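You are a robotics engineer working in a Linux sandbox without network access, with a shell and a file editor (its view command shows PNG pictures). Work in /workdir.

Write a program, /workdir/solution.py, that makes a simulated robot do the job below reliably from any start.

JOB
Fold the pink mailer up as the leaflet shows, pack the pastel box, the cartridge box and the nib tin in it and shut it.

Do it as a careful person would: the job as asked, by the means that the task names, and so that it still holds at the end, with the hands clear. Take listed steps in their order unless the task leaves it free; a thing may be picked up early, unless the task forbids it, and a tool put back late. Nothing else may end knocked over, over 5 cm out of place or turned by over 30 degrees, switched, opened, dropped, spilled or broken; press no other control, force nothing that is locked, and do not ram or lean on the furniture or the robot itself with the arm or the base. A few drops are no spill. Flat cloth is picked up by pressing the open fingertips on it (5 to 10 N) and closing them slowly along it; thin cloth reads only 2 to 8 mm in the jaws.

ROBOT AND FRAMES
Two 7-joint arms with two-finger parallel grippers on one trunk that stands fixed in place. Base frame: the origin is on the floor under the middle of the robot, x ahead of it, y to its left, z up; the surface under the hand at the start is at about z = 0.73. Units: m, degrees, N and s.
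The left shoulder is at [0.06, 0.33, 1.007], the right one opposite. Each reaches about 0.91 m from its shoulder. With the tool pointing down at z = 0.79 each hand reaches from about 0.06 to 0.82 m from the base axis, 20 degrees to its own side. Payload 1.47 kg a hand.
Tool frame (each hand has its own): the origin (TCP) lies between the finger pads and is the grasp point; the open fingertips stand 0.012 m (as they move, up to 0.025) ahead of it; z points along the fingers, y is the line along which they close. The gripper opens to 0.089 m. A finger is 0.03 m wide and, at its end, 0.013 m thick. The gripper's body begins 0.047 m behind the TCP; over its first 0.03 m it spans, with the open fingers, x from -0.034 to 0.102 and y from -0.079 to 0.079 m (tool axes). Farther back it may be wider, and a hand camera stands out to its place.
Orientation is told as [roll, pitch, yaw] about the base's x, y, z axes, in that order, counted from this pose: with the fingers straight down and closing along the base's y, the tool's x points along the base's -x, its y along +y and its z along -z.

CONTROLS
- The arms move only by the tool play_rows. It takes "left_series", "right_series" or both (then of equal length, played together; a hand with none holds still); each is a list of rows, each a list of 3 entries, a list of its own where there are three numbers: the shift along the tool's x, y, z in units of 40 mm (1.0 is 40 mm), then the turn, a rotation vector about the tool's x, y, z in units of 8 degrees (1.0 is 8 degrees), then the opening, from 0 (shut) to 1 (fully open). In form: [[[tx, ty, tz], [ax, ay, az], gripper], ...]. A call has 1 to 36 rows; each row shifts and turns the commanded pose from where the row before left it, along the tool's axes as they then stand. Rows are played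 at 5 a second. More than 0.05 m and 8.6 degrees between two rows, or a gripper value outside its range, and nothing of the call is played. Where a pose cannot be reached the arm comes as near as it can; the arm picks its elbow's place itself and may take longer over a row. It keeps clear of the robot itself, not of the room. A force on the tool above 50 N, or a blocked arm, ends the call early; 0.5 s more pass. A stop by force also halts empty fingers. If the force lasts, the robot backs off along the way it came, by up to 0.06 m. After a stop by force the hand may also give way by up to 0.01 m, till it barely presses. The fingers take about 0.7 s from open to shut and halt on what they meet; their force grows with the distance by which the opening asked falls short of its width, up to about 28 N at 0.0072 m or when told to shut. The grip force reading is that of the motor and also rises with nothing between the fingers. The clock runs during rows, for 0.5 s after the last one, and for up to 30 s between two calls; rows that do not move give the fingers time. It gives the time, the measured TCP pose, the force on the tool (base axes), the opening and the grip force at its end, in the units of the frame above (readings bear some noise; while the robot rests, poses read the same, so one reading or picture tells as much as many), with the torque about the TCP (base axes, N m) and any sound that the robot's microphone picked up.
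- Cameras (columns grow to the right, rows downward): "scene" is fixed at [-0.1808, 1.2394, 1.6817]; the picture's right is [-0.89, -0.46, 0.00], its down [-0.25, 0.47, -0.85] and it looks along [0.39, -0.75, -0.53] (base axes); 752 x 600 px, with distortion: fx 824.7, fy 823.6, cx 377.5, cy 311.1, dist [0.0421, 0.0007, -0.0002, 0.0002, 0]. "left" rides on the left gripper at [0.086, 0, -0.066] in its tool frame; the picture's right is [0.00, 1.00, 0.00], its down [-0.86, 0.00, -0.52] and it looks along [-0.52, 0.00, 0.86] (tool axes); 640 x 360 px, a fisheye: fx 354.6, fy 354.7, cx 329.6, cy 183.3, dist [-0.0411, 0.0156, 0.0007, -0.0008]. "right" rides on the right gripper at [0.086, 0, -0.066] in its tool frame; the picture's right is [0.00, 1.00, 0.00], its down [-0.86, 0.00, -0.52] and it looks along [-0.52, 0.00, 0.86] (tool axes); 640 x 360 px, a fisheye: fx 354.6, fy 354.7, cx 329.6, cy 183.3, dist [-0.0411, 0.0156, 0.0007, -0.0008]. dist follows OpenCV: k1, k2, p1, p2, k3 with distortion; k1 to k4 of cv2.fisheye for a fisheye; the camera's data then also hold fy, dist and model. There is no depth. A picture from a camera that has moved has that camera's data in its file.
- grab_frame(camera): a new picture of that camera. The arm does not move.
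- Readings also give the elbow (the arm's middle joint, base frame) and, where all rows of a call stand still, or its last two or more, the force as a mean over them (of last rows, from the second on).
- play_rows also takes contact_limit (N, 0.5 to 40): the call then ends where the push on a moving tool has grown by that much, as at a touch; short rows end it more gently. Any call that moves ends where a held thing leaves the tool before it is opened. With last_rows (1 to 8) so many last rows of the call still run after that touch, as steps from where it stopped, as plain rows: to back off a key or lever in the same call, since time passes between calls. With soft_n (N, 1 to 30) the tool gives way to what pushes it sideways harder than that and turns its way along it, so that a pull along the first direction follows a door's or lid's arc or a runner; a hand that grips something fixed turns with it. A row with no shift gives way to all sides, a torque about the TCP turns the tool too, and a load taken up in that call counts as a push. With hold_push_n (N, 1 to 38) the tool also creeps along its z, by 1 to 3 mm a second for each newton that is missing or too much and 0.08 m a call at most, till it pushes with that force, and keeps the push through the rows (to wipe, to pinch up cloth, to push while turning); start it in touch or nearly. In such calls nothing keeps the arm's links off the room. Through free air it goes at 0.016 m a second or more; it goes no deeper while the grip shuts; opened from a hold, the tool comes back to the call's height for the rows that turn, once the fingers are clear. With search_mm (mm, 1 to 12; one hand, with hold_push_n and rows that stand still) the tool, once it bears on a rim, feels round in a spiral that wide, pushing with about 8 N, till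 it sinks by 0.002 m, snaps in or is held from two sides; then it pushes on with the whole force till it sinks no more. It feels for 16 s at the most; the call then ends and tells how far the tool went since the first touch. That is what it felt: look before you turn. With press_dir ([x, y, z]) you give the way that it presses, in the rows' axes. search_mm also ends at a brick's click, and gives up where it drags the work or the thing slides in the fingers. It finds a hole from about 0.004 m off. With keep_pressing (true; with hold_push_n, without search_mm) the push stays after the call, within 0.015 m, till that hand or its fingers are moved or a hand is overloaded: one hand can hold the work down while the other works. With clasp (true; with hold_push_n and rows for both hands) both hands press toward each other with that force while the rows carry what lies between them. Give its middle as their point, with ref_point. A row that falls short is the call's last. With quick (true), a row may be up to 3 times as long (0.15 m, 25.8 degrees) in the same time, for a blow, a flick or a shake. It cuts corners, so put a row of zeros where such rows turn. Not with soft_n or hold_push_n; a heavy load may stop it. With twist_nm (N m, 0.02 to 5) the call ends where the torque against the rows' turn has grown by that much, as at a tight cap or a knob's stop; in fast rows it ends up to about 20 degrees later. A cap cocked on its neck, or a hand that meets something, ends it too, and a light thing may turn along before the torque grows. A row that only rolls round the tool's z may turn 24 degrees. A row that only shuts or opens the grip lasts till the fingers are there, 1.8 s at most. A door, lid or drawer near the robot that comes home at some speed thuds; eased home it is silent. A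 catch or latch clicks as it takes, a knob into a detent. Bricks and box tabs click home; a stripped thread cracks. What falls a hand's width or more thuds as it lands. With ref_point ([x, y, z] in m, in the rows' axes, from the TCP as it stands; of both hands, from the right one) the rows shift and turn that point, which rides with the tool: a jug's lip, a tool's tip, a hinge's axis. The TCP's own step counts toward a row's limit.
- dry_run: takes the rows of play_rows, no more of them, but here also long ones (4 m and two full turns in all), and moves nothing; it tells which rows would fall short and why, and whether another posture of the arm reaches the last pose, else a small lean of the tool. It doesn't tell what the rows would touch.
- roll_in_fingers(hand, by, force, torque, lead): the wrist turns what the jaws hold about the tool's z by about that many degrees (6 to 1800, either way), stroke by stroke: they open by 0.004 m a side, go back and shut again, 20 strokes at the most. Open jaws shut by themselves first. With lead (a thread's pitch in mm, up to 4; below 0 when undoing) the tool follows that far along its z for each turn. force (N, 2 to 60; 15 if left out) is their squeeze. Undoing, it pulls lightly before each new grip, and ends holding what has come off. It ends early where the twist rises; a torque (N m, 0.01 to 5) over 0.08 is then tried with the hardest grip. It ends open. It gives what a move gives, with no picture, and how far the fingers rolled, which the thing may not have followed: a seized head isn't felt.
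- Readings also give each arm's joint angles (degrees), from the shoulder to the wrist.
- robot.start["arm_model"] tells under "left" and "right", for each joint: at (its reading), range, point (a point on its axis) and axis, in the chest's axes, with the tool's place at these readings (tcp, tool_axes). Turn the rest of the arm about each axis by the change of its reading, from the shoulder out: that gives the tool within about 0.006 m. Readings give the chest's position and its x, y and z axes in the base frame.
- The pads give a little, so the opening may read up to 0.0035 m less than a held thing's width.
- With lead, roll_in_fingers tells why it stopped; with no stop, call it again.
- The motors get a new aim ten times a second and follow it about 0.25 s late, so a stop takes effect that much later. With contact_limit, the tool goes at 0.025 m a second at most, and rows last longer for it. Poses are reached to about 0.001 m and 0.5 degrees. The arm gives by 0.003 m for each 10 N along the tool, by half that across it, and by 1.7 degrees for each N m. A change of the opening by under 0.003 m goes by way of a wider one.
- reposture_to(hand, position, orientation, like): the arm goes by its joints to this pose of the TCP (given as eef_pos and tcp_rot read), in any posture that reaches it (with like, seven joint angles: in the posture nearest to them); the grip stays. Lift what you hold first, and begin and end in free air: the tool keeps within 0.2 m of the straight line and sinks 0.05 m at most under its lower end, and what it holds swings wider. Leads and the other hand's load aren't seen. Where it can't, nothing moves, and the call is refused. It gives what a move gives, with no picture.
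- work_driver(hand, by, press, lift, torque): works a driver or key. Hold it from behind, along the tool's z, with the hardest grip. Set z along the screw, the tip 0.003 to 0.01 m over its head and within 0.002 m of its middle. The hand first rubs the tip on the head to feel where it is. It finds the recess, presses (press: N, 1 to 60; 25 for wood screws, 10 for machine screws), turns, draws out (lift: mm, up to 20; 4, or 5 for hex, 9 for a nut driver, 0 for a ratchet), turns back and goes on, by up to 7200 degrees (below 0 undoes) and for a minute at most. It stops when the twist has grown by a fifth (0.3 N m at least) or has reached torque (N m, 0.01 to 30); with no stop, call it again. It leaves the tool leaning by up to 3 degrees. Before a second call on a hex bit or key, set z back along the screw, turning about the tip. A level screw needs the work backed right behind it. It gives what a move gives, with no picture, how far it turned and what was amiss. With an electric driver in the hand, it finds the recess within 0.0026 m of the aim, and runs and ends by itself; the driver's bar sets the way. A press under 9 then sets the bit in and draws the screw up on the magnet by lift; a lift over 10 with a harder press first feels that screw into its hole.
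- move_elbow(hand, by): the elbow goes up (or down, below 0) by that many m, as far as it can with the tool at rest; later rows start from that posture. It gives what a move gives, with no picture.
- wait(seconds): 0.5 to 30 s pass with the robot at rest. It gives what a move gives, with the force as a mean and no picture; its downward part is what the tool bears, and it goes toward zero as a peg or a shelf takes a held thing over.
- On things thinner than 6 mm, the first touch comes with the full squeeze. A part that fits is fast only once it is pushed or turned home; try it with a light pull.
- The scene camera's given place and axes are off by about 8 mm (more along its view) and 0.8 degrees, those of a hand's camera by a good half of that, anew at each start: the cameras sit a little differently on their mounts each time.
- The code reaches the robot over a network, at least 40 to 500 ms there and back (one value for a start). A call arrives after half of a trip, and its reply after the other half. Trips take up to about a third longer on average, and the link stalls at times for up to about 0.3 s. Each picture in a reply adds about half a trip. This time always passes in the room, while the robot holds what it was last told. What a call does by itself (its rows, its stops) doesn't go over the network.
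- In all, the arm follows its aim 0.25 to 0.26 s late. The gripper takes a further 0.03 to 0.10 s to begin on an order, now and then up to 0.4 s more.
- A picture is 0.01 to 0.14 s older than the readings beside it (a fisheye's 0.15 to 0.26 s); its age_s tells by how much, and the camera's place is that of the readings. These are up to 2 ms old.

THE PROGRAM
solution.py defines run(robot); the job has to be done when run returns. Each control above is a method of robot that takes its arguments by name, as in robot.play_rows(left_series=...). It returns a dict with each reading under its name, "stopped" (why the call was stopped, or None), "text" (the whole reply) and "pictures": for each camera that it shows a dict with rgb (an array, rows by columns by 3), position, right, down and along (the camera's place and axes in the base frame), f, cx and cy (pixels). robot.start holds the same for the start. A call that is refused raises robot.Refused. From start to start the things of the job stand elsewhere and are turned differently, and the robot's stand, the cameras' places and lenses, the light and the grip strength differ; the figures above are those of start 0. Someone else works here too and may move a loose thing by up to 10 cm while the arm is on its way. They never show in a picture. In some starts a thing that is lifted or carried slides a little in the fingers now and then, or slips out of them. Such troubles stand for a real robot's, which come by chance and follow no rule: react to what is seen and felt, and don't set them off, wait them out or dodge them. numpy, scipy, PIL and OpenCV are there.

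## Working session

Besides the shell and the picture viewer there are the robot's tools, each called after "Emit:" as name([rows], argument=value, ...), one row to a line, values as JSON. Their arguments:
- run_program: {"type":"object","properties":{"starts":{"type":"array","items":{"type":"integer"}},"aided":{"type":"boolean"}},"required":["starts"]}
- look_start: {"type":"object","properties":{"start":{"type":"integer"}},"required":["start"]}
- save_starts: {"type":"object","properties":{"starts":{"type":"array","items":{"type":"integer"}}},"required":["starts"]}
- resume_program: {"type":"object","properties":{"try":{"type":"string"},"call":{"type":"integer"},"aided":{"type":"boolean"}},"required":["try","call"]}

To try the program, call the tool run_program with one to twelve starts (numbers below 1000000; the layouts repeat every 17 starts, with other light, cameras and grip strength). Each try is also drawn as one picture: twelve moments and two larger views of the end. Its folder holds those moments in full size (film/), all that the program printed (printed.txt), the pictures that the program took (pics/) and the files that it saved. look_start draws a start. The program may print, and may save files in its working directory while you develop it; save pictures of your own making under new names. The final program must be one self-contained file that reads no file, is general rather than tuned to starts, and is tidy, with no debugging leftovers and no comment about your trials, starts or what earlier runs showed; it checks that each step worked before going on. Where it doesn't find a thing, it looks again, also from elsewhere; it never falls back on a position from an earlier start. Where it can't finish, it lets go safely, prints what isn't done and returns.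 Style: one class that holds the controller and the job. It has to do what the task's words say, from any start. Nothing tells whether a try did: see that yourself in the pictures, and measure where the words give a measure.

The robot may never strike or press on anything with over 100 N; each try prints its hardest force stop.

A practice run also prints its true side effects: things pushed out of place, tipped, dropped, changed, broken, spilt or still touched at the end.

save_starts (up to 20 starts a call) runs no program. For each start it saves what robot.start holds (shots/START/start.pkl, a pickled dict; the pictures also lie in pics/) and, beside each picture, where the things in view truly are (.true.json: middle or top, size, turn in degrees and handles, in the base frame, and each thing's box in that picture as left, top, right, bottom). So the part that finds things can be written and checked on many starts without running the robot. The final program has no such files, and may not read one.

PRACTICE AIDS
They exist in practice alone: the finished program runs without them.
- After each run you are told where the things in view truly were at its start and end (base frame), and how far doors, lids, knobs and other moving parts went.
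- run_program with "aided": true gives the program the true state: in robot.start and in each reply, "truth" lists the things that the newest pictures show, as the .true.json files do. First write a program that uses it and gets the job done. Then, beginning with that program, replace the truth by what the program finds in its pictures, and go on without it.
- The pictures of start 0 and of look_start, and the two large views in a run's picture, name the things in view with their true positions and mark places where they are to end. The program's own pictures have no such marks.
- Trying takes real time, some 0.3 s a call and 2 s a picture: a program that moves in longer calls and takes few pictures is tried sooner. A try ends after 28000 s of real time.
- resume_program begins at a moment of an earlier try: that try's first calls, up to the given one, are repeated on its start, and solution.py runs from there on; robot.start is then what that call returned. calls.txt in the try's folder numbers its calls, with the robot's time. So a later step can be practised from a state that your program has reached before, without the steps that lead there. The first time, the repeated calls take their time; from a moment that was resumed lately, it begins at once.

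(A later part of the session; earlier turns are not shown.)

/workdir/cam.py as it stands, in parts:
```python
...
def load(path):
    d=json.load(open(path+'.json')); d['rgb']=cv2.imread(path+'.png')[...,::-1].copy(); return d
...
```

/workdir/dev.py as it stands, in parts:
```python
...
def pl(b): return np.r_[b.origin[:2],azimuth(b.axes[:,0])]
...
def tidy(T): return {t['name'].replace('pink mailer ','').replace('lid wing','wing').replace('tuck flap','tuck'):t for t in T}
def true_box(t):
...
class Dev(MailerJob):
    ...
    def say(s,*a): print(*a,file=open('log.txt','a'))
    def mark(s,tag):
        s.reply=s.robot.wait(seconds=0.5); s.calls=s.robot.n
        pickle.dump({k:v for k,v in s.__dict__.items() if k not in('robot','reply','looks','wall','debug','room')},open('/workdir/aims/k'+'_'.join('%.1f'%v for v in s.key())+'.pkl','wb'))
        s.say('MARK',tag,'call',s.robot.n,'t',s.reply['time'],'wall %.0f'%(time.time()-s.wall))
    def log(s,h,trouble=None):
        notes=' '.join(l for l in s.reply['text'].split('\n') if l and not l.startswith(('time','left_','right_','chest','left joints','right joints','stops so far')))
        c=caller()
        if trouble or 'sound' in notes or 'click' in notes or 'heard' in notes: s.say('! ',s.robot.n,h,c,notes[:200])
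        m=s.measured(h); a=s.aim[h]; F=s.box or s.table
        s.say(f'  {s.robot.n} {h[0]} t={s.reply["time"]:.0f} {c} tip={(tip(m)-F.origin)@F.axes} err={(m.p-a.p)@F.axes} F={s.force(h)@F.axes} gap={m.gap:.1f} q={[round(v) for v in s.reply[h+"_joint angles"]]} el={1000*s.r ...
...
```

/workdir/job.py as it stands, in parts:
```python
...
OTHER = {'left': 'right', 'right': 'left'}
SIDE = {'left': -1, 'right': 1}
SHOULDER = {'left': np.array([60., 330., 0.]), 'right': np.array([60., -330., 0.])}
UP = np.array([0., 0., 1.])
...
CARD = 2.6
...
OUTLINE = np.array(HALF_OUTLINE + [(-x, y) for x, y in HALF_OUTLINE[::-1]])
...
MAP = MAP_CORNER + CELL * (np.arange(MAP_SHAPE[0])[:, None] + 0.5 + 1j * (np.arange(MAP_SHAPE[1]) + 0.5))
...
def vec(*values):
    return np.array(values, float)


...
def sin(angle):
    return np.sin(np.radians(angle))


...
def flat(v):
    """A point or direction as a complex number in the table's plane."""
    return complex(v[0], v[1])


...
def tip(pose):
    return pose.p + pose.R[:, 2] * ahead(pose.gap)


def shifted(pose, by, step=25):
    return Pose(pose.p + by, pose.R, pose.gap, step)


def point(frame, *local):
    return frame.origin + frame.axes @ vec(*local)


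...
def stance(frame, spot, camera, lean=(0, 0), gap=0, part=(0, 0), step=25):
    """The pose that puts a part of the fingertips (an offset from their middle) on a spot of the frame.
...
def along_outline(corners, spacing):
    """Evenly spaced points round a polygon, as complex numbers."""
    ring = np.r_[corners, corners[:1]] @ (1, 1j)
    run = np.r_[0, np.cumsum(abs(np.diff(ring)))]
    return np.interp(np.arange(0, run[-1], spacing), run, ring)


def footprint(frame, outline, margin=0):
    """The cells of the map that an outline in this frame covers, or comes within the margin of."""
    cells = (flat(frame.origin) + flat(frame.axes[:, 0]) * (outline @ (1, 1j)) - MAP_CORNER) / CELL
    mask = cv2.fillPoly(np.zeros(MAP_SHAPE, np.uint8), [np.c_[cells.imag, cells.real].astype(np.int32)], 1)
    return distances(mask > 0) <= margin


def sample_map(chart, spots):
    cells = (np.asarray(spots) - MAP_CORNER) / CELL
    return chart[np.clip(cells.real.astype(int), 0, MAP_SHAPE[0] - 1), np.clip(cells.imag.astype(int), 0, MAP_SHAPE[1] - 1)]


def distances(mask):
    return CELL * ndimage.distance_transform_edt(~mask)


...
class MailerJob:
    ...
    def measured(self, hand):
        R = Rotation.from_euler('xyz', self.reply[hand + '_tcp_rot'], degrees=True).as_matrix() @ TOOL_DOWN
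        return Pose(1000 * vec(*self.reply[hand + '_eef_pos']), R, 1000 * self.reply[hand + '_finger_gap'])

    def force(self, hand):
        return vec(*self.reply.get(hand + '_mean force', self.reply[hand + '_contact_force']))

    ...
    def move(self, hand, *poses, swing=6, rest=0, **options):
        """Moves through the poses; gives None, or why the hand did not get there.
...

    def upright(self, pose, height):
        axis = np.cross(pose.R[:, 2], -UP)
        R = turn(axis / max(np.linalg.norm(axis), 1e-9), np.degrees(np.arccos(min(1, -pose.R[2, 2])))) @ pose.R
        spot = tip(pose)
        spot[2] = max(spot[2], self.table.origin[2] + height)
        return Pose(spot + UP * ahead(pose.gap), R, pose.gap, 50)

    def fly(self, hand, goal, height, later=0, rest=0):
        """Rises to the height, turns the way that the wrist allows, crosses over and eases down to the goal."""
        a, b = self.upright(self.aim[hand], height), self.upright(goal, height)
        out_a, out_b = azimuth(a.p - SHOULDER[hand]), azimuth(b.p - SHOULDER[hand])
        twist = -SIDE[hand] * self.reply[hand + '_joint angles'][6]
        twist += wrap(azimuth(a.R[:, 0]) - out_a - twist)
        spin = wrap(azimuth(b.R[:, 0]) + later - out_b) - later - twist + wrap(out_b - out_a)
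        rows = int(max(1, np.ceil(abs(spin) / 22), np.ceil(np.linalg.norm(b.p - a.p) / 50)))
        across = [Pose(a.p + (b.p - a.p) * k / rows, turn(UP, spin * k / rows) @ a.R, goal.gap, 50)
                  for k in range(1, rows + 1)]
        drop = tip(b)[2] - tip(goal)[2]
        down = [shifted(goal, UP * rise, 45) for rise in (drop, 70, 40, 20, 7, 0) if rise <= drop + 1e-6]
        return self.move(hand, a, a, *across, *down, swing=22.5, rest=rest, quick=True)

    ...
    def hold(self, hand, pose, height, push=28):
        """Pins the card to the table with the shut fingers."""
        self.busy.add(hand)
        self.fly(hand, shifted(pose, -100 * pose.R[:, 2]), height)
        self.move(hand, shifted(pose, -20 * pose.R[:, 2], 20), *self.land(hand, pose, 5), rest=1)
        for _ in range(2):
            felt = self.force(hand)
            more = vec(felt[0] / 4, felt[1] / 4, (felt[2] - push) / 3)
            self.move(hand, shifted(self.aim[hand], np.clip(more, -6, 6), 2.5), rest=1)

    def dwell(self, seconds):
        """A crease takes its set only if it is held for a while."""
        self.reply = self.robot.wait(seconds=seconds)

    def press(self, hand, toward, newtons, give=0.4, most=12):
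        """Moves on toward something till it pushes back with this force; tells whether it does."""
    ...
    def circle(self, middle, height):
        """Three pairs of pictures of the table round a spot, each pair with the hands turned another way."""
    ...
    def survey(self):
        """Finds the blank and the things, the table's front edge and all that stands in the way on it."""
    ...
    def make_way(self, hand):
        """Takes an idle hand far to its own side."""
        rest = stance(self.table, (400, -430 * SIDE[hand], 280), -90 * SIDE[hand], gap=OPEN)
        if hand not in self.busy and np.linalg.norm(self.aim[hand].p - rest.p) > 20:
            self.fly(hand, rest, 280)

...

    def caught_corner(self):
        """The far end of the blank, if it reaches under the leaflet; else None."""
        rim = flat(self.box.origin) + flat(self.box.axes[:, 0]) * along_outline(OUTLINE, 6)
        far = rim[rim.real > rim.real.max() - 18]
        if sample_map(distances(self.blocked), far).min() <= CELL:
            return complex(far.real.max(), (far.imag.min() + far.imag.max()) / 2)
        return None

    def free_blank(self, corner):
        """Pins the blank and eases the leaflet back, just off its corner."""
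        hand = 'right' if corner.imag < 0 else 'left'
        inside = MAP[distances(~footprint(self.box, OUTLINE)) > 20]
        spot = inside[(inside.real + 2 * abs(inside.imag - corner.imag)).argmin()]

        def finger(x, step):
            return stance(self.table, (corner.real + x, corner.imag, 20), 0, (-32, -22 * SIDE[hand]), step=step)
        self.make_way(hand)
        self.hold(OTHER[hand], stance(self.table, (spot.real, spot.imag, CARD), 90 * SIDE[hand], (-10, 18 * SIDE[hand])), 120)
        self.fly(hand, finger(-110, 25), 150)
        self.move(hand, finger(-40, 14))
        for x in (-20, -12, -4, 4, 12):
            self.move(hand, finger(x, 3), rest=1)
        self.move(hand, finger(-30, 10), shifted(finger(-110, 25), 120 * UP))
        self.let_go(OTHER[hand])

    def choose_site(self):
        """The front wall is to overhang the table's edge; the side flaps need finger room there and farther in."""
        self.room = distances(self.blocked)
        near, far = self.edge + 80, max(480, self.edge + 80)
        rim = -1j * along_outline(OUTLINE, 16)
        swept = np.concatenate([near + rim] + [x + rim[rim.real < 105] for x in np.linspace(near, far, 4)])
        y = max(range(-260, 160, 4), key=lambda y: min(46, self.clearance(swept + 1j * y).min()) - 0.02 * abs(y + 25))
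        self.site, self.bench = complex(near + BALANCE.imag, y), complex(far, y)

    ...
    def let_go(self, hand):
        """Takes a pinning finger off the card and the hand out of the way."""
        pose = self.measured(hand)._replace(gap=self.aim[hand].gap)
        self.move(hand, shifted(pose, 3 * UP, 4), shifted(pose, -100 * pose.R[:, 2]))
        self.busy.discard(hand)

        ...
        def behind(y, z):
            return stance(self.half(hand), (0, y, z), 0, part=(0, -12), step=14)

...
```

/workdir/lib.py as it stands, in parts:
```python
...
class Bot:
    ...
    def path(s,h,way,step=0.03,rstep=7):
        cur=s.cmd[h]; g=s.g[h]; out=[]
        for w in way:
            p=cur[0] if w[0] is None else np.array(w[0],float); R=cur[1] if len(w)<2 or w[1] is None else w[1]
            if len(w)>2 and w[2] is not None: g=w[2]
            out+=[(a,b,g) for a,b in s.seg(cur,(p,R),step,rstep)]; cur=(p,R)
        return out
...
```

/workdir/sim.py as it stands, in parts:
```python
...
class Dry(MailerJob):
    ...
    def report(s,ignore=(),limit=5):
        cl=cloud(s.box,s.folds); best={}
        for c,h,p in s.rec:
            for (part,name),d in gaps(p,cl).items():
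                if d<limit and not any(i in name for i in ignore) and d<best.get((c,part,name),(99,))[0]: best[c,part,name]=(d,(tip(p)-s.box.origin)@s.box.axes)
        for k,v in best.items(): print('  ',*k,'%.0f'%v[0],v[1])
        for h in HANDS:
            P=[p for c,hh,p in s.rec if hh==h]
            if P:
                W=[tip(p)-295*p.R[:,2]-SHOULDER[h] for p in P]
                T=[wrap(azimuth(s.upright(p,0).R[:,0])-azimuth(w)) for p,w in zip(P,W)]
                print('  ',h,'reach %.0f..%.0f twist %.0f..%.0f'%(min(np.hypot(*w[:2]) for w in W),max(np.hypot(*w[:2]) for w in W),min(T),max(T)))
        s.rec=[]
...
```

```bash
cd /workdir; cat > t3.py <<'E'
from dev import *
class T(Dev):
    def tell(s,tag=''):
        t=tidy(s.robot.grab_frame(camera='scene')['truth']); t.update(tidy(s.robot.grab_frame(camera='right')['truth']))
        b=true_box(t); l=t.get('mailer leaflet'); c=None
        if b:
            s.box=b; rim=flat(b.origin)+flat(b.axes[:,0])*along_outline(OUTLINE,3); c=rim[rim.real.argmax()]
        s.say('TRUE',tag,b and pl(b),c,t.get('pink mailer',{}).get('foot_top_z'),l and (l['centre'],l['yaw'],l['tilt']))
        return c
    def test(s):
        hand='right'; s.make_way(hand); corner=s.tell()
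        inside=MAP[distances(~footprint(s.box,OUTLINE))>30]
        spot=inside[(inside.real+2*abs(inside.imag-corner.imag)).argmin()]
        s.hold('left',stance(s.table,(spot.real,spot.imag,CARD),90,(-10,18),0,(15,0)),120,36)
        s.move('left',s.aim['left'],rest=8,hold_push_n=38,keep_pressing=True)
        corner=s.tell()
        def finger(x,step): return stance(s.table,(corner.real+x,corner.imag,20),0,(-32,-22),step=step)
        s.fly(hand,finger(-110,25),150); s.move(hand,finger(-40,14)); s.move(hand,finger(-10,3),rest=1)
        for k in range(7):
            s.press(hand,vec(1,0,0),24+2*k,1.0,8); s.dwell(5); s.log(hand); s.tell(k)
            if tip(s.measured(hand))[0]>corner.real+30: break
E
```

```text
(no output)
```

Emit:
resume_program(try="runs/120_start16", call=13, aided=true)

```text
start 16: the program ran to its end; ended at 136 s after 49 calls; force stops 1, the hardest at 50 N; side effects: oak desk is still touched; post box leaflet is still touched; picture: runs/121_start16/film.png
truly, at the start (base frame, m): pink mailer middle [0.555, -0.184, 0.733], turned 45.0 degrees; pastel box middle [0.329, 0.118, 0.739], turned 135.0 degrees; pink mailer inside top [0.552, -0.181, 0.734], turned 45.0 degrees; cartridge box middle [0.324, -0.17, 0.738], turned 38.0 degrees; nib tin middle [0.509, 0.168, 0.738], turned 154.0 degrees; pink mailer left wall top middle [0.452, -0.288, 0.733], turned to -0.1 degrees (shut 90.0, open 0.0); pink mailer left inner wall middle [0.43, -0.31, 0.733], turned to 0.2 degrees (shut 90.0, open 0.0); pink mailer left outer wall middle [0.473, -0.266, 0.733], turned to -0.1 degrees (shut 90.0, open 0.0); pink mailer left front ear middle [0.534, -0.312, 0.735], turned to -0.1 degrees (shut 90.0, open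 0.0); teal art marker cap middle [0.42, 0.239, 0.74], turned 82.0 degrees; pink mailer left back ear middle [0.427, -0.207, 0.732], turned to 0.4 degrees (shut 90.0, open 0.0); yellow art marker cap middle [0.328, 0.236, 0.74], turned 102.0 degrees; orange art marker cap middle [0.436, 0.291, 0.74], turned 89.0 degrees; pink mailer front wall middle [0.609, -0.237, 0.735], turned to -0.1 degrees (shut 90.0, open 0.0); pink mailer left lid wing middle [0.379, -0.146, 0.732], turned to 0.6 degrees (shut 90.0, open 0.0); album spacer middle [0.414, -0.495, 0.747], turned -90.0 degrees
truly, at the end (base frame, m): pink mailer middle [0.609, -0.256, 0.733], turned 47.0 degrees; pastel box middle [0.329, 0.118, 0.739], turned 135.0 degrees; pink mailer inside top [0.606, -0.254, 0.734], turned 47.0 degrees; cartridge box middle [0.315, -0.177, 0.738], turned 33.0 degrees; nib tin middle [0.509, 0.168, 0.738], turned 154.0 degrees; pink mailer right inner wall middle [0.729, -0.127, 0.733], turned to 1.0 degrees (shut 90.0, open 0.0); pink mailer right wall top middle [0.709, -0.149, 0.733], turned to 0.1 degrees (shut 90.0, open 0.0); pink mailer tuck flap middle [0.446, -0.105, 0.732], turned to 0.1 degrees (shut 90.0, open 0.0); pink mailer right outer wall middle [0.688, -0.172, 0.733], turned to -0.0 degrees (shut 90.0, open 0.0); pink mailer right front ear middle [0.736, -0.23, 0.733], turned to -2.0 degrees (shut 90.0, open 0.0); pink mailer right back ear middle [0.626, -0.128, 0.732], turned to 0.5 degrees (shut 90.0, open 0.0); pink mailer left lid wing middle [0.432, -0.224, 0.732], turned to 0.6 degrees (shut 90.0, open 0.0); mailer leaflet middle [0.854, -0.197, 0.863], turned -90.0 degrees; pink mailer lid middle [0.498, -0.153, 0.732], turned to 0.1 degrees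 (shut 90.0, open 0.0); pink mailer right lid wing middle [0.564, -0.082, 0.732], turned to 0.5 degrees (shut 90.0, open 0.0); pink mailer back wall middle [0.553, -0.204, 0.732], turned to 1.1 degrees (shut 90.0, open 0.0)
truly, parts that move: pink mailer left wall top turns from 90 (shut) to 0 (open) degrees: -0.1 at the start, -0.1 to 0 on the way, -0 at the end; pink mailer left inner wall turns from 90 (shut) to 0 (open) degrees: 0.2 at the start, 0.1 to 0.2 on the way, 0.2 at the end; pink mailer left outer wall turns from 90 (shut) to 0 (open) degrees: -0.1 at the start, -0.3 to 0.1 on the way, 0.1 at the end; pink mailer left front ear turns from 90 (shut) to 0 (open) degrees: -0.1 at the start, -0.1 to -0.1 on the way, -0.1 at the end; pink mailer left back ear turns from 90 (shut) to 0 (open) degrees: 0.4 at the start, 0.4 to 0.5 on the way, 0.5 at the end; pink mailer front wall turns from 90 (shut) to 0 (open) degrees: -0.1 at the start, -0.5 to -0 on the way, -0.5 at the end; pink mailer left lid wing turns from 90 (shut) to 0 (open) degrees: 0.6 at the start, 0.3 to 0.7 on the way, 0.6 at the end; pink mailer back wall turns from 90 (shut) to 0 (open) degrees: 0.9 at the start, 0.8 to 1.3 on the way, 1.1 at the end
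restored 0.7 0
```

```bash
cd /workdir; cut -c1-190 runs/121*/log.txt | sed 's/q=\[.*el=[0-9]*//'
```

```text
  14 r t=35 fly:377<make_way:597 tip=[-271.4  -26.5  279.6] err=[-0.8 -1.  -0.5] F=[-0.7  0.3 -0.2] gap=88.9  oF=[ 0.1 -0.   0.3]
TRUE  [ 567.2 -219.7   46.9] (736.8370637559888-101.2419061045224j) [0.73, 0.735] None
  17 l t=40 fly:377<hold:387 tip=[-42.4 261.3  93. ] err=[ 0.4 -1.3 -0.6] F=[ 0.3 -0.9  0.5] gap=0.0  oF=[-0.  -0.1  0.2]
!  18 left hold:388 stopped in row 8 (left hand): the force on the tool passed its limit at 50 N (the readings are from after the stop); the commanded pose is now the measured one
  18 l t=43 hold:388 tip=[-54.  229.8   8.7] err=[0. 0. 0.] F=[-0.2  0.9  0.7] gap=0.0  oF=[ 0.2  0.2 -0.3]
  19 l t=44 hold:392 tip=[-53.7 227.9   7.5] err=[ 0.3 -1.9  4.8] F=[ 2.2  5.2 11.9] gap=0.0  oF=[ 0.8 -0.7 -0.2]
  20 l t=46 hold:392 tip=[-54.1 227.7   7.2] err=[-0.7 -3.4 10.4] F=[ 0.4  6.5 19.7] gap=0.0  oF=[-0.1  0.2 -0.3]
  21 l t=49  tip=[-54.5 225.4   6.7] err=[-1.1 -5.7 10. ] F=[ 2.8 14.3 33.2] gap=0.0  oF=[ 0.1 -0.1  0.1]
TRUE  [ 571.8 -225.8   47.2] (740.8162063618661-106.45999541194702j) [0.73, 0.735] None
  24 r t=55 fly:377 tip=[127.2  36.8  21. ] err=[-0.5 -0.9  1.1] F=[-0.5 -0.1  0.7] gap=0.0  oF=[ 3.7 12.  32.2]
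  25 r t=57  tip=[174.6 -13.4  20.7] err=[-0.6  0.3  0.8] F=[-0.2  0.8 -0.4] gap=0.0  oF=[ 3.4 15.9 37.6]
  26 r t=60  tip=[194.4 -30.4  20.4] err=[-1.2  5.2  0.5] F=[-7.3  7.9  4.2] gap=0.0  oF=[ 4.2  7.1 32.9]
  27 r t=62 press:406 tip=[196.9 -31.3  20.3] err=[-0.7  6.4  0.4] F=[-8.8  9.5  4.6] gap=0.0  oF=[ 3.4  6.5 35.8]
  28 r t=64 press:406 tip=[198.9 -32.   20.3] err=[-0.7  7.9  0.4] F=[-9.8 10.1  5.3] gap=0.0  oF=[ 4.   5.4 36.1]
  29 r t=65 press:406 tip=[200.7 -32.7  20.2] err=[-0.3  8.7  0.3] F=[-9.5 10.5  5.2] gap=0.0  oF=[ 4.   4.1 36.7]
  30 r t=71  tip=[202.8 -36.1  21.5] err=[1.7 5.4 1.5] F=[-4.6  7.8  3.4] gap=0.0  oF=[ 3.7  4.5 38.1]
TRUE 0 [ 584.2 -230.8   48.2] (751.276697112554-108.70678688450974j) [0.73, 0.736] ([0.829, -0.192, 0.863], -93.0, 0)
  33 r t=74 press:406 tip=[198.7 -28.5  21.7] err=[0.9 5.9 1.7] F=[-4.8  7.1  4.6] gap=0.0  oF=[ 4.8  4.5 38.2]
  34 r t=76 press:406 tip=[199.8 -29.4  21.5] err=[0.  7.2 1.5] F=[-8.9 10.4  7.4] gap=0.0  oF=[ 4.8  3.4 38. ]
  35 r t=78 press:406 tip=[201.5 -30.5  21.7] err=[0.4 7.6 1.7] F=[-6.1  9.4  5.5] gap=0.0  oF=[ 5.1  2.6 38.4]
  36 r t=84  tip=[202.1 -33.6  21.7] err=[0.9 4.6 1.7] F=[-4.2  7.1  4.7] gap=0.0  oF=[ 5.5  2.4 38.1]
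TRUE 1 [ 588.6 -235.2   48. ] (756.1451498856344-113.74064941393185j) [0.73, 0.735] ([0.834, -0.195, 0.863], -95.0, 0)
  39 r t=86 press:406 tip=[203.3 -28.3  21.3] err=[-0.3  5.1  1.3] F=[-4.9  6.2  4.1] gap=0.0  oF=[ 4.8  2.8 37.4]
  40 r t=88 press:406 tip=[204.2 -31.6  21.5] err=[-1.4  4.1  1.5] F=[-6.4  7.3  4.7] gap=0.0  oF=[ 5.   3.3 37.9]
  41 r t=90 press:406 tip=[205.8 -36.2  21.6] err=[-1.1  1.1  1.6] F=[-3.6  2.2  2.8] gap=0.0  oF=[ 4.6  3.7 37.9]
  42 r t=96  tip=[206.5 -37.2  19.9] err=[-0.5  0.1 -0.1] F=[-0.7  0.8  1.2] gap=0.0  oF=[ 4.5  3.7 37.9]
TRUE 2 [ 610.3 -255.9   50.6] (772.0296044836352-126.9023062504973j) [0.73, 0.735] ([0.853, -0.198, 0.863], -90.0, 0)
  45 r t=99 press:406 tip=[208.5 -17.7  19.7] err=[-0.6  1.4 -0.3] F=[-2.6  3.2  2. ] gap=0.0  oF=[ 4.6  3.4 38. ]
  46 r t=101 press:406 tip=[208.7 -18.2  19.3] err=[-2.3  3.2 -0.6] F=[-7.7  6.8  4.1] gap=0.0  oF=[ 4.4  3.2 37.6]
  47 r t=102 press:406 tip=[208.8 -18.3  19.3] err=[-3.5  4.6 -0.6] F=[-10.6   8.5   5.2] gap=0.0  oF=[ 4.6  3.3 37.3]
  48 r t=108  tip=[208.9 -18.2  19.3] err=[-3.3  4.8 -0.6] F=[-10.5   8.9   5.2] gap=0.0  oF=[ 4.4  3.2 37.3]
TRUE 3 [ 610.  -255.6   48.8] (775.643512235514-131.55037054327283j) [0.73, 0.735] ([0.854, -0.198, 0.863], -90.0, 0)
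  51 r t=111 press:406 tip=[209.4 -12.2  19.3] err=[-5.3  6.8 -0.5] F=[-16.7  12.6   7. ] gap=0.0  oF=[ 4.5  3.  37.4]
  52 r t=113 press:406 tip=[209.5 -12.3  19.4] err=[-7.1  8.9 -0.4] F=[-23.1  17.3  10. ] gap=0.0  oF=[ 4.6  2.8 37.2]
  53 r t=119  tip=[209.7 -12.1  19.4] err=[-6.9  9.1 -0.4] F=[-22.8  17.2   9.7] gap=0.0  oF=[ 4.3  2.8 36.9]
TRUE 4 [ 609.6 -256.    48.2] (776.5887933599724-133.80030338540138j) [0.73, 0.735] ([0.854, -0.198, 0.863], -90.0, 0)
  56 r t=126  tip=[210.9  -9.5  19.2] err=[-6.5  9.4 -0.6] F=[-22.8  17.1   9.8] gap=0.0  oF=[ 4.2  2.7 36.9]
TRUE 5 [ 609.3 -256.1   47.8] (777.0913219332654-134.97014290375586j) [0.73, 0.735] ([0.854, -0.197, 0.863], -90.0, 0)
  59 r t=129 press:406 tip=[211.4  -8.2  19.1] err=[-8.4 11.6 -0.6] F=[-27.5  21.2  11.7] gap=0.0  oF=[ 4.3  3.2 38.1]
  60 r t=135  tip=[211.5  -8.   19.2] err=[-8.2 11.7 -0.5] F=[-27.2  20.7  11.7] gap=0.0  oF=[ 4.   3.9 38.8]
TRUE 6 [ 608.8 -256.3   47. ] (778.3267174038255-137.63557019094196j) [0.73, 0.735] ([0.854, -0.197, 0.863], -90.0, 0)
```

```bash
cd /workdir; python3 - <<'E'
s=open('job.py').read()
a=s.index('    def caught_corner(self):'); b=s.index('    def choose_site(self):')
s=s[:a]+'''    def caught_corner(self):
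        """The far end of the blank, if it reaches under the leaflet; else None."""
        rim = flat(self.box.origin) + flat(self.box.axes[:, 0]) * along_outline(OUTLINE, 6)
        far = rim[rim.real > rim.real.max() - 18]
        if sample_map(distances(self.blocked), far).min() <= 16:
            return complex(far.real.max(), (far.imag.min() + far.imag.max()) / 2)
        return None

    def free_blank(self, corner):
        """Pins the blank's floor and leans on the leaflet's foot till it has crept off the corner."""
        spots = [flat(point(self.box, x, y, 0)) for x in (-55, 0, 55) for y in (-20, 20)]
        spot = min(spots, key=lambda spot: abs(spot.imag - corner.imag) - 0.3 * abs(spot - corner))
        hand = 'left' if corner.imag > spot.imag and abs(corner - flat(SHOULDER['left'])) < 840 else 'right'
        reach = flat(SHOULDER[OTHER[hand]]) - spot
        lean = np.clip((abs(reach) - 620) / 5, 0, 38) * reach / abs(reach) + 10j * SIDE[hand]

        def finger(x, step):
            return stance(self.table, (corner.real + x, corner.imag, 20), 0, (-32, -22 * SIDE[hand]), step=step)
        self.make_way(hand)
        self.hold(OTHER[hand], stance(self.table, (spot.real, spot.imag, CARD + 15 * sin(abs(lean))), np.angle(-lean, True),
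                                      (lean.real, lean.imag)), 120, 34)
        self.fly(hand, finger(-60, 25), 150)
        self.move(hand, finger(-35, 10), finger(-12, 3), rest=2)
        for _ in range(24):
            push, gone = -self.force(hand)[0], tip(self.measured(hand))[0] - corner.real
            if gone > 22 or gone > 8 and push < 6:
                break
            self.move(hand, shifted(self.aim[hand], vec(np.clip((20 - push) / 2, -2, 4), 0, 0), 2), rest=10)
        self.move(hand, finger(-30, 10), shifted(finger(-60, 25), 120 * UP))
        self.let_go(OTHER[hand])

'''+s[b:]
s=s.replace('''        for _ in range(2):
            felt = self.force(hand)
            more = vec(felt[0] / 4, felt[1] / 4, (felt[2] - push) / 3)
            self.move(hand, shifted(self.aim[hand], np.clip(more, -6, 6), 2.5), rest=1)
''','''        for tries in range(6):
            felt = self.force(hand)
            if tries > 1 and abs(felt[2] - push) < 5:
                break
            more = vec(felt[0] / 4, felt[1] / 4, (felt[2] - push) / 3)
            self.move(hand, shifted(self.aim[hand], np.clip(more, -6, 6), 2.5), rest=1)
''')
s=s.replace('''    def upright(self, pose, height):
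''','''    def upright(self, hand, pose, height):
''').replace('''        spot[2] = max(spot[2], self.table.origin[2] + height)
''','''        spot[2] = max(spot[2], self.table.origin[2] + height)
        reach = (spot - SHOULDER[hand]) * (1, 1, 0)
        spot -= reach * max(0, 1 - (700 - max(0, spot[2] - 830) / 3) / np.linalg.norm(reach))
''').replace("self.upright(self.aim[hand], height), self.upright(goal, height)","self.upright(hand, self.aim[hand], height), self.upright(hand, goal, height)")
open('job.py','w').write(s)
s=open('sim.py').read().replace('s.upright(p,0)','s.upright(h,p,0)'); open('sim.py','w').write(s)
E
cat > t3.py <<'E'
from dev import *
class T(Dev):
    def tell(s):
        for l in s.looks[-2:]:
            t=l['truth'].get('mailer leaflet'); m=l['truth'].get('pink mailer',{})
            s.say('TRUE',l['n'],m.get('centre'),m.get('yaw'),m.get('foot_top_z'),t and (t['centre'],t['yaw'],t['tilt']))
    def test(s):
        s.survey(); s.tell(); c=s.caught_corner(); s.say('CORNER',c,s.edge); s.mark('surveyed')
        if c is None: return
        s.free_blank(c); s.circle(600-150j,300); s.tell()
E
python3 - <<'E'
import pickle,glob,cv2,os
from job import *
fs=sorted(glob.glob('aims/k*'),key=os.path.getmtime)[-3:]
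ims=[]
for f in fs:
    d=pickle.load(open(f,'rb'))
    im=np.dstack([d['blocked']*255,footprint(d['box'],OUTLINE)*160,footprint(d['box'],OUTLINE)*255]).astype(np.uint8)
    ims.append(cv2.resize(im[::-1,::-1][:,80:330],None,fx=2,fy=2,interpolation=0))
cv2.imwrite('v/b.png',np.hstack(ims))
E
```

```text
(no output)
```

View /workdir/v/b.png

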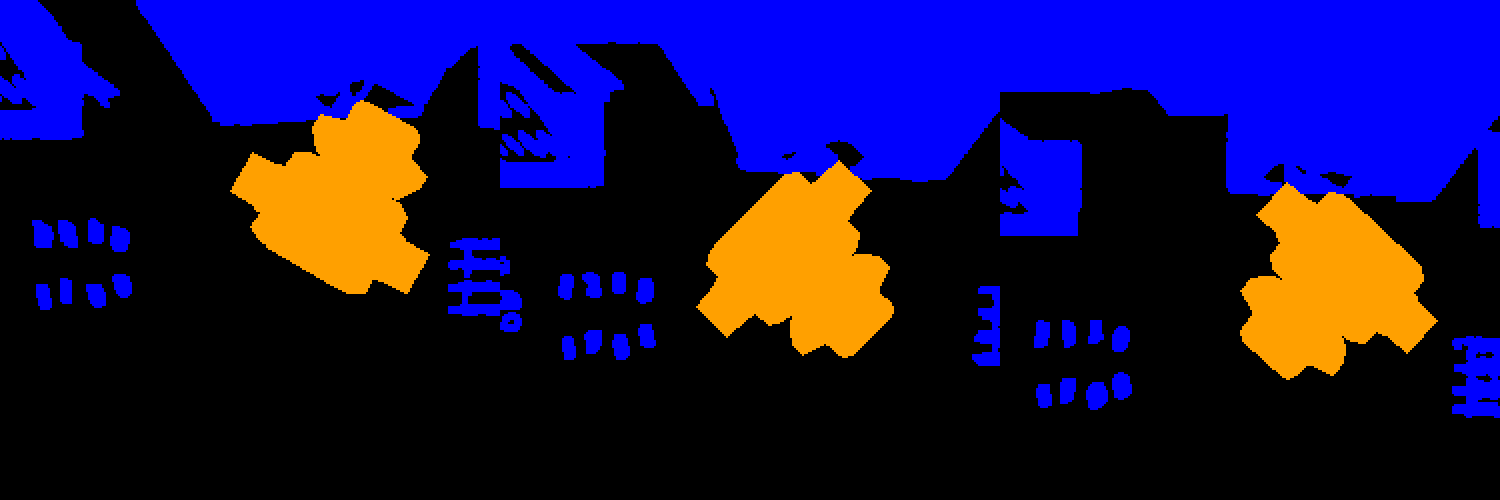

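```bash
cd /workdir; python3 - <<'E'
s=open('job.py').read()
a=s.index("        def finger(x, step):\n            return stance(self.table, (corner.real + x"); b=s.index('    def choose_site(self):')
s=s[:a]+'''        behind = self.blocked & (MAP.real > corner.real - 70)
        foot = np.median(MAP.real[behind.argmax(0), 0][(abs(MAP.imag[0] - corner.imag) < 130) & behind.any(0)])

        def finger(x, step):
            return stance(self.table, (foot + x, corner.imag, 20), 0, (-32, -22 * SIDE[hand]), step=step)
        self.make_way(hand)
        self.hold(OTHER[hand], stance(self.table, (spot.real, spot.imag, CARD + 15 * sin(abs(lean))), np.angle(-lean, True),
                                      (lean.real, lean.imag)), 120, 34)
        self.fly(hand, finger(-40, 25), 150)
        self.move(hand, finger(-15, 10), finger(8, 3), rest=2)
        for _ in range(24):
            push, gone = -self.force(hand)[0], tip(self.measured(hand))[0]
            drawn = spot.real - tip(self.measured(OTHER[hand]))[0]
            if gone + drawn > corner.real + (12 if push < 6 else 40):
                break
            mover, way = (hand, 1) if gone < foot + 18 else (OTHER[hand], -1)
            self.move(mover, shifted(self.aim[mover], vec(way * np.clip((20 - push) / 2, -2, 4), 0, 0), 2), rest=8)
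        self.move(hand, finger(-15, 10), shifted(finger(-40, 25), 120 * UP))
        self.let_go(OTHER[hand])

'''+s[b:]
s=s.replace("+ 10j * SIDE[hand]\n\n        behind","+ 10j * SIDE[hand]\n        behind")
open('job.py','w').write(s)
E
cat >> t3.py <<'E'
    def send(s,h,path,**k):
        r=super().send(h,path,**k)
        if len(s.busy) and s.robot.n%3==0:
            t=tidy(s.robot.grab_frame(camera='scene')['truth']); b=true_box(t); l=t.get('mailer leaflet')
            s.say('TRUE',b and pl(b),t.get('pink mailer',{}).get('foot_top_z'),l and (l['centre'],l['yaw'],l['tilt']))
        return r
E
```

```text
(no output)
```

Emit:
run_program(starts=[3,5,16], aided=true)

```text
start 3: the program ran to its end; ended at 104 s after 58 calls; force stops 0; side effects: none; picture: runs/122_start3/film.png
truly, at the start (base frame, m): pink mailer middle [0.592, -0.103, 0.732], turned 139.0 degrees; pastel box middle [0.47, 0.104, 0.739], turned -73.0 degrees; pink mailer inside top [0.59, -0.106, 0.734], turned 139.0 degrees; cartridge box middle [0.673, -0.003, 0.738], turned 89.0 degrees; nib tin middle [0.614, 0.153, 0.738], turned 45.0 degrees; pink mailer lid middle [0.493, -0.218, 0.732], turned to 0.0 degrees (shut 90.0, open 0.0); pink mailer right lid wing middle [0.42, -0.154, 0.732], turned to 0.2 degrees (shut 90.0, open 0.0); pink mailer tuck flap middle [0.446, -0.272, 0.732], turned to 0.1 degrees (shut 90.0, open 0.0); pink mailer back wall middle [0.542, -0.161, 0.732], turned to 0.8 degrees (shut 90.0, open 0.0); pink mailer right back ear middle [0.463, -0.091, 0.732], turned to 0.1 degrees (shut 90.0, open 0.0); pink mailer left lid wing middle [0.566, -0.281, 0.732], turned to 0.3 degrees (shut 90.0, open 0.0); pink mailer left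 back ear middle [0.623, -0.23, 0.732], turned to 0.2 degrees (shut 90.0, open 0.0); yellow art marker cap middle [0.428, 0.186, 0.74], turned 102.0 degrees; blue art marker cap middle [0.407, 0.236, 0.74], turned 102.0 degrees; pink mailer right outer wall middle [0.505, -0.027, 0.733], turned to -0.1 degrees (shut 90.0, open 0.0); teal art marker cap middle [0.52, 0.189, 0.74], turned 82.0 degrees
truly, at the end (base frame, m): pink mailer middle [0.64, -0.077, 0.732], turned 132.0 degrees; pastel box middle [0.462, 0.126, 0.739], turned -70.0 degrees; pink mailer inside top [0.637, -0.08, 0.734], turned 132.0 degrees; cartridge box middle [0.712, 0.027, 0.738], turned 132.0 degrees; nib tin middle [0.614, 0.153, 0.738], turned 45.0 degrees; pink mailer right outer wall middle [0.562, 0.009, 0.732], turned to -0.1 degrees (shut 90.0, open 0.0); pink mailer right wall top middle [0.542, 0.032, 0.732], turned to -0.0 degrees (shut 90.0, open 0.0); pink mailer right front ear middle [0.625, 0.052, 0.734], turned to -0.0 degrees (shut 90.0, open 0.0); pink mailer right inner wall middle [0.521, 0.054, 0.732], turned to 0.0 degrees (shut 90.0, open 0.0); pink mailer left lid wing middle [0.591, -0.251, 0.732], turned to 0.3 degrees (shut 90.0, open 0.0); pink mailer right back ear middle [0.513, -0.048, 0.732], turned to 0.8 degrees (shut 90.0, open 0.0); pink mailer front wall middle [0.696, -0.026, 0.734], turned to -0.5 degrees (shut 90.0, open 0.0); pink mailer tuck flap middle [0.474, -0.226, 0.732], turned to 0.1 degrees (shut 90.0, open 0.0); pink mailer left back ear middle [0.655, -0.206, 0.732], turned to 0.2 degrees (shut 90.0, open 0.0); pink mailer back wall middle [0.583, -0.128, 0.732], turned to 1.1 degrees (shut 90.0, open 0.0); pink mailer lid middle [0.527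, -0.178, 0.732], turned to 0.1 degrees (shut 90.0, open 0.0)
truly, parts that move: pink mailer lid turns from 90 (shut) to 0 (open) degrees: 0 at the start, -0.3 to 0.3 on the way, 0.1 at the end; pink mailer right lid wing turns from 90 (shut) to 0 (open) degrees: 0.2 at the start, 0.2 to 0.8 on the way, 0.8 at the end; pink mailer tuck flap turns from 90 (shut) to 0 (open) degrees: 0.1 at the start, 0.1 to 0.1 on the way, 0.1 at the end; pink mailer back wall turns from 90 (shut) to 0 (open) degrees: 0.8 at the start, 0.3 to 1.1 on the way, 1.1 at the end; pink mailer right back ear turns from 90 (shut) to 0 (open) degrees: 0.1 at the start, 0.1 to 1.1 on the way, 0.8 at the end; pink mailer left lid wing turns from 90 (shut) to 0 (open) degrees: 0.3 at the start, 0.3 to 0.3 on the way, 0.3 at the end; pink mailer left back ear turns from 90 (shut) to 0 (open) degrees: 0.2 at the start, 0.2 to 0.2 on the way, 0.2 at the end; pink mailer right outer wall turns from 90 (shut) to 0 (open) degrees: -0.1 at the start, -0.2 to 0.9 on the way, -0.1 at the end

start 5: the program ran to its end; ended at 106 s after 55 calls; force stops 1, the hardest at 50 N; side effects: none; picture: runs/122_start5/film.png
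truly, at the start (base frame, m): pink mailer middle [0.637, -0.206, 0.733], turned -112.0 degrees; pastel box middle [0.519, 0.044, 0.739], turned 146.0 degrees; pink mailer inside top [0.641, -0.208, 0.734], turned -112.0 degrees; cartridge box middle [0.692, 0.157, 0.738], turned 72.0 degrees; nib tin middle [0.61, 0.038, 0.738], turned 89.0 degrees; yellow art marker cap middle [0.528, 0.236, 0.74], turned 102.0 degrees; blue art marker cap middle [0.507, 0.286, 0.74], turned 102.0 degrees; pink mailer right front ear middle [0.527, -0.276, 0.732], turned to 1.0 degrees (shut 90.0, open 0.0); red art marker cap middle [0.517, 0.347, 0.74], turned 87.0 degrees; teal art marker cap middle [0.62, 0.239, 0.74], turned 82.0 degrees; pink mailer front wall middle [0.566, -0.178, 0.733], turned to 0.1 degrees (shut 90.0, open 0.0); pink art marker cap middle [0.506, 0.392, 0.74], turned 103.0 degrees; orange art marker cap middle [0.636, 0.291, 0.74], turned 89.0 degrees; pink mailer right outer wall middle [0.593, -0.314, 0.732], turned to 0.9 degrees (shut 90.0, open 0.0); pink mailer right wall top middle [0.581, -0.342, 0.732], turned to 0.1 degrees (shut 90.0, open 0.0); pink mailer right inner wall middle [0.57, -0.37, 0.732], turned to 0.1 degrees (shut 90.0, open 0.0)
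truly, at the end (base frame, m): pink mailer middle [0.678, -0.252, 0.733], turned -111.0 degrees; pastel box middle [0.519, 0.044, 0.739], turned 146.0 degrees; pink mailer inside top [0.682, -0.254, 0.734], turned -111.0 degrees; cartridge box middle [0.692, 0.157, 0.738], turned 72.0 degrees; nib tin middle [0.61, 0.038, 0.738], turned 89.0 degrees; pink mailer right front ear middle [0.571, -0.325, 0.732], turned to 1.0 degrees (shut 90.0, open 0.0); pink mailer right outer wall middle [0.637, -0.361, 0.732], turned to 0.8 degrees (shut 90.0, open 0.0); pink mailer right wall top middle [0.626, -0.39, 0.732], turned to 0.0 degrees (shut 90.0, open 0.0); pink mailer right inner wall middle [0.616, -0.418, 0.732], turned to -0.0 degrees (shut 90.0, open 0.0); pink mailer front wall middle [0.607, -0.225, 0.733], turned to -0.0 degrees (shut 90.0, open 0.0); album spacer middle [0.563, -0.492, 0.747], turned -92.0 degrees; album spacer middle [0.607, -0.493, 0.747], turned -92.0 degrees; album spacer middle [0.519, -0.49, 0.747], turned -92.0 degrees; pink mailer right back ear middle [0.711, -0.378, 0.732], turned to 1.1 degrees (shut 90.0, open 0.0); spacer rest middle [0.541, -0.491, 0.738], turned -2.0 degrees; album spacer middle [0.476, -0.489, 0.747], turned -92.0 degrees
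truly, parts that move: pink mailer right front ear turns from 90 (shut) to 0 (open) degrees: 1 at the start, 0.9 to 1.1 on the way, 1 at the end; pink mailer front wall turns from 90 (shut) to 0 (open) degrees: 0.1 at the start, 0 to 1 on the way, -0 at the end; pink mailer right outer wall turns from 90 (shut) to 0 (open) degrees: 0.9 at the start, 0.2 to 1 on the way, 0.8 at the end; pink mailer right wall top turns from 90 (shut) to 0 (open) degrees: 0.1 at the start, -0.1 to 0.9 on the way, 0 at the end; pink mailer right inner wall turns from 90 (shut) to 0 (open) degrees: 0.1 at the start, 0 to 0.3 on the way, -0 at the end; pink mailer left front ear turns from 90 (shut) to 0 (open) degrees: -0.1 at the start, -0.1 to 0.3 on the way, 0.3 at the end; pink mailer right back ear turns from 90 (shut) to 0 (open) degrees: 1 at the start, 0.9 to 1.3 on the way, 1.1 at the end; pink mailer back wall turns from 90 (shut) to 0 (open) degrees: -0 at the start, -0.1 to 1.4 on the way, -0.1 at the end

start 16: the program ran to its end; ended at 129 s after 61 calls; force stops 3, the hardest at 54 N; side effects: none; picture: runs/122_start16/film.png
truly, at the start (base frame, m): pink mailer middle [0.555, -0.184, 0.733], turned 45.0 degrees; pastel box middle [0.329, 0.118, 0.739], turned 135.0 degrees; pink mailer inside top [0.552, -0.181, 0.734], turned 45.0 degrees; cartridge box middle [0.324, -0.17, 0.738], turned 38.0 degrees; nib tin middle [0.509, 0.168, 0.738], turned 154.0 degrees; pink mailer left wall top middle [0.452, -0.288, 0.733], turned to -0.1 degrees (shut 90.0, open 0.0); pink mailer left inner wall middle [0.43, -0.31, 0.733], turned to 0.2 degrees (shut 90.0, open 0.0); pink mailer left outer wall middle [0.473, -0.266, 0.733], turned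 to -0.1 degrees (shut 90.0, open 0.0); pink mailer left front ear middle [0.534, -0.312, 0.735], turned to -0.1 degrees (shut 90.0, open 0.0); teal art marker cap middle [0.42, 0.239, 0.74], turned 82.0 degrees; pink mailer left back ear middle [0.427, -0.207, 0.732], turned to 0.4 degrees (shut 90.0, open 0.0); yellow art marker cap middle [0.328, 0.236, 0.74], turned 102.0 degrees; orange art marker cap middle [0.436, 0.291, 0.74], turned 89.0 degrees; pink mailer front wall middle [0.609, -0.237, 0.735], turned to -0.1 degrees (shut 90.0, open 0.0); pink mailer left lid wing middle [0.379, -0.146, 0.732], turned to 0.6 degrees (shut 90.0, open 0.0); album spacer middle [0.414, -0.495, 0.747], turned -90.0 degrees
truly, at the end (base frame, m): pink mailer middle [0.589, -0.251, 0.733], turned 51.0 degrees; pastel box middle [0.329, 0.118, 0.739], turned 135.0 degrees; pink mailer inside top [0.586, -0.248, 0.734], turned 51.0 degrees; cartridge box middle [0.312, -0.179, 0.738], turned 35.0 degrees; nib tin middle [0.509, 0.168, 0.738], turned 154.0 degrees; pink mailer left front ear middle [0.58, -0.381, 0.734], turned to -0.1 degrees (shut 90.0, open 0.0); pink mailer left outer wall middle [0.516, -0.341, 0.733], turned to -0.1 degrees (shut 90.0, open 0.0); pink mailer front wall middle [0.648, -0.299, 0.734], turned to -0.3 degrees (shut 90.0, open 0.0); pink mailer left wall top middle [0.496, -0.365, 0.732], turned to 0.0 degrees (shut 90.0, open 0.0); pink mailer left inner wall middle [0.477, -0.388, 0.732], turned to 0.0 degrees (shut 90.0, open 0.0); pink mailer left back ear middle [0.464, -0.286, 0.732], turned to 0.7 degrees (shut 90.0, open 0.0); pink mailer right lid wing middle [0.532, -0.08, 0.732], turned to 0.7 degrees (shut 90.0, open 0.0);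 pink mailer back wall middle [0.529, -0.203, 0.732], turned to 1.0 degrees (shut 90.0, open 0.0); pink mailer right back ear middle [0.597, -0.121, 0.732], turned to 0.9 degrees (shut 90.0, open 0.0); pink mailer right front ear middle [0.714, -0.216, 0.733], turned to -1.9 degrees (shut 90.0, open 0.0); pink mailer right outer wall middle [0.662, -0.161, 0.733], turned to -0.1 degrees (shut 90.0, open 0.0)
truly, parts that move: pink mailer left wall top turns from 90 (shut) to 0 (open) degrees: -0.1 at the start, -0.1 to -0 on the way, 0 at the end; pink mailer left inner wall turns from 90 (shut) to 0 (open) degrees: 0.2 at the start, 0 to 0.2 on the way, 0 at the end; pink mailer left outer wall turns from 90 (shut) to 0 (open) degrees: -0.1 at the start, -0.2 to 1.1 on the way, -0.1 at the end; pink mailer left front ear turns from 90 (shut) to 0 (open) degrees: -0.1 at the start, -0.1 to -0.1 on the way, -0.1 at the end; pink mailer left back ear turns from 90 (shut) to 0 (open) degrees: 0.4 at the start, 0.4 to 1 on the way, 0.7 at the end; pink mailer front wall turns from 90 (shut) to 0 (open) degrees: -0.1 at the start, -0.4 to 0.5 on the way, -0.3 at the end; pink mailer left lid wing turns from 90 (shut) to 0 (open) degrees: 0.6 at the start, 0.4 to 0.7 on the way, 0.7 at the end; pink mailer back wall turns from 90 (shut) to 0 (open) degrees: 0.9 at the start, 0.1 to 1.1 on the way, 1 at the end
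```

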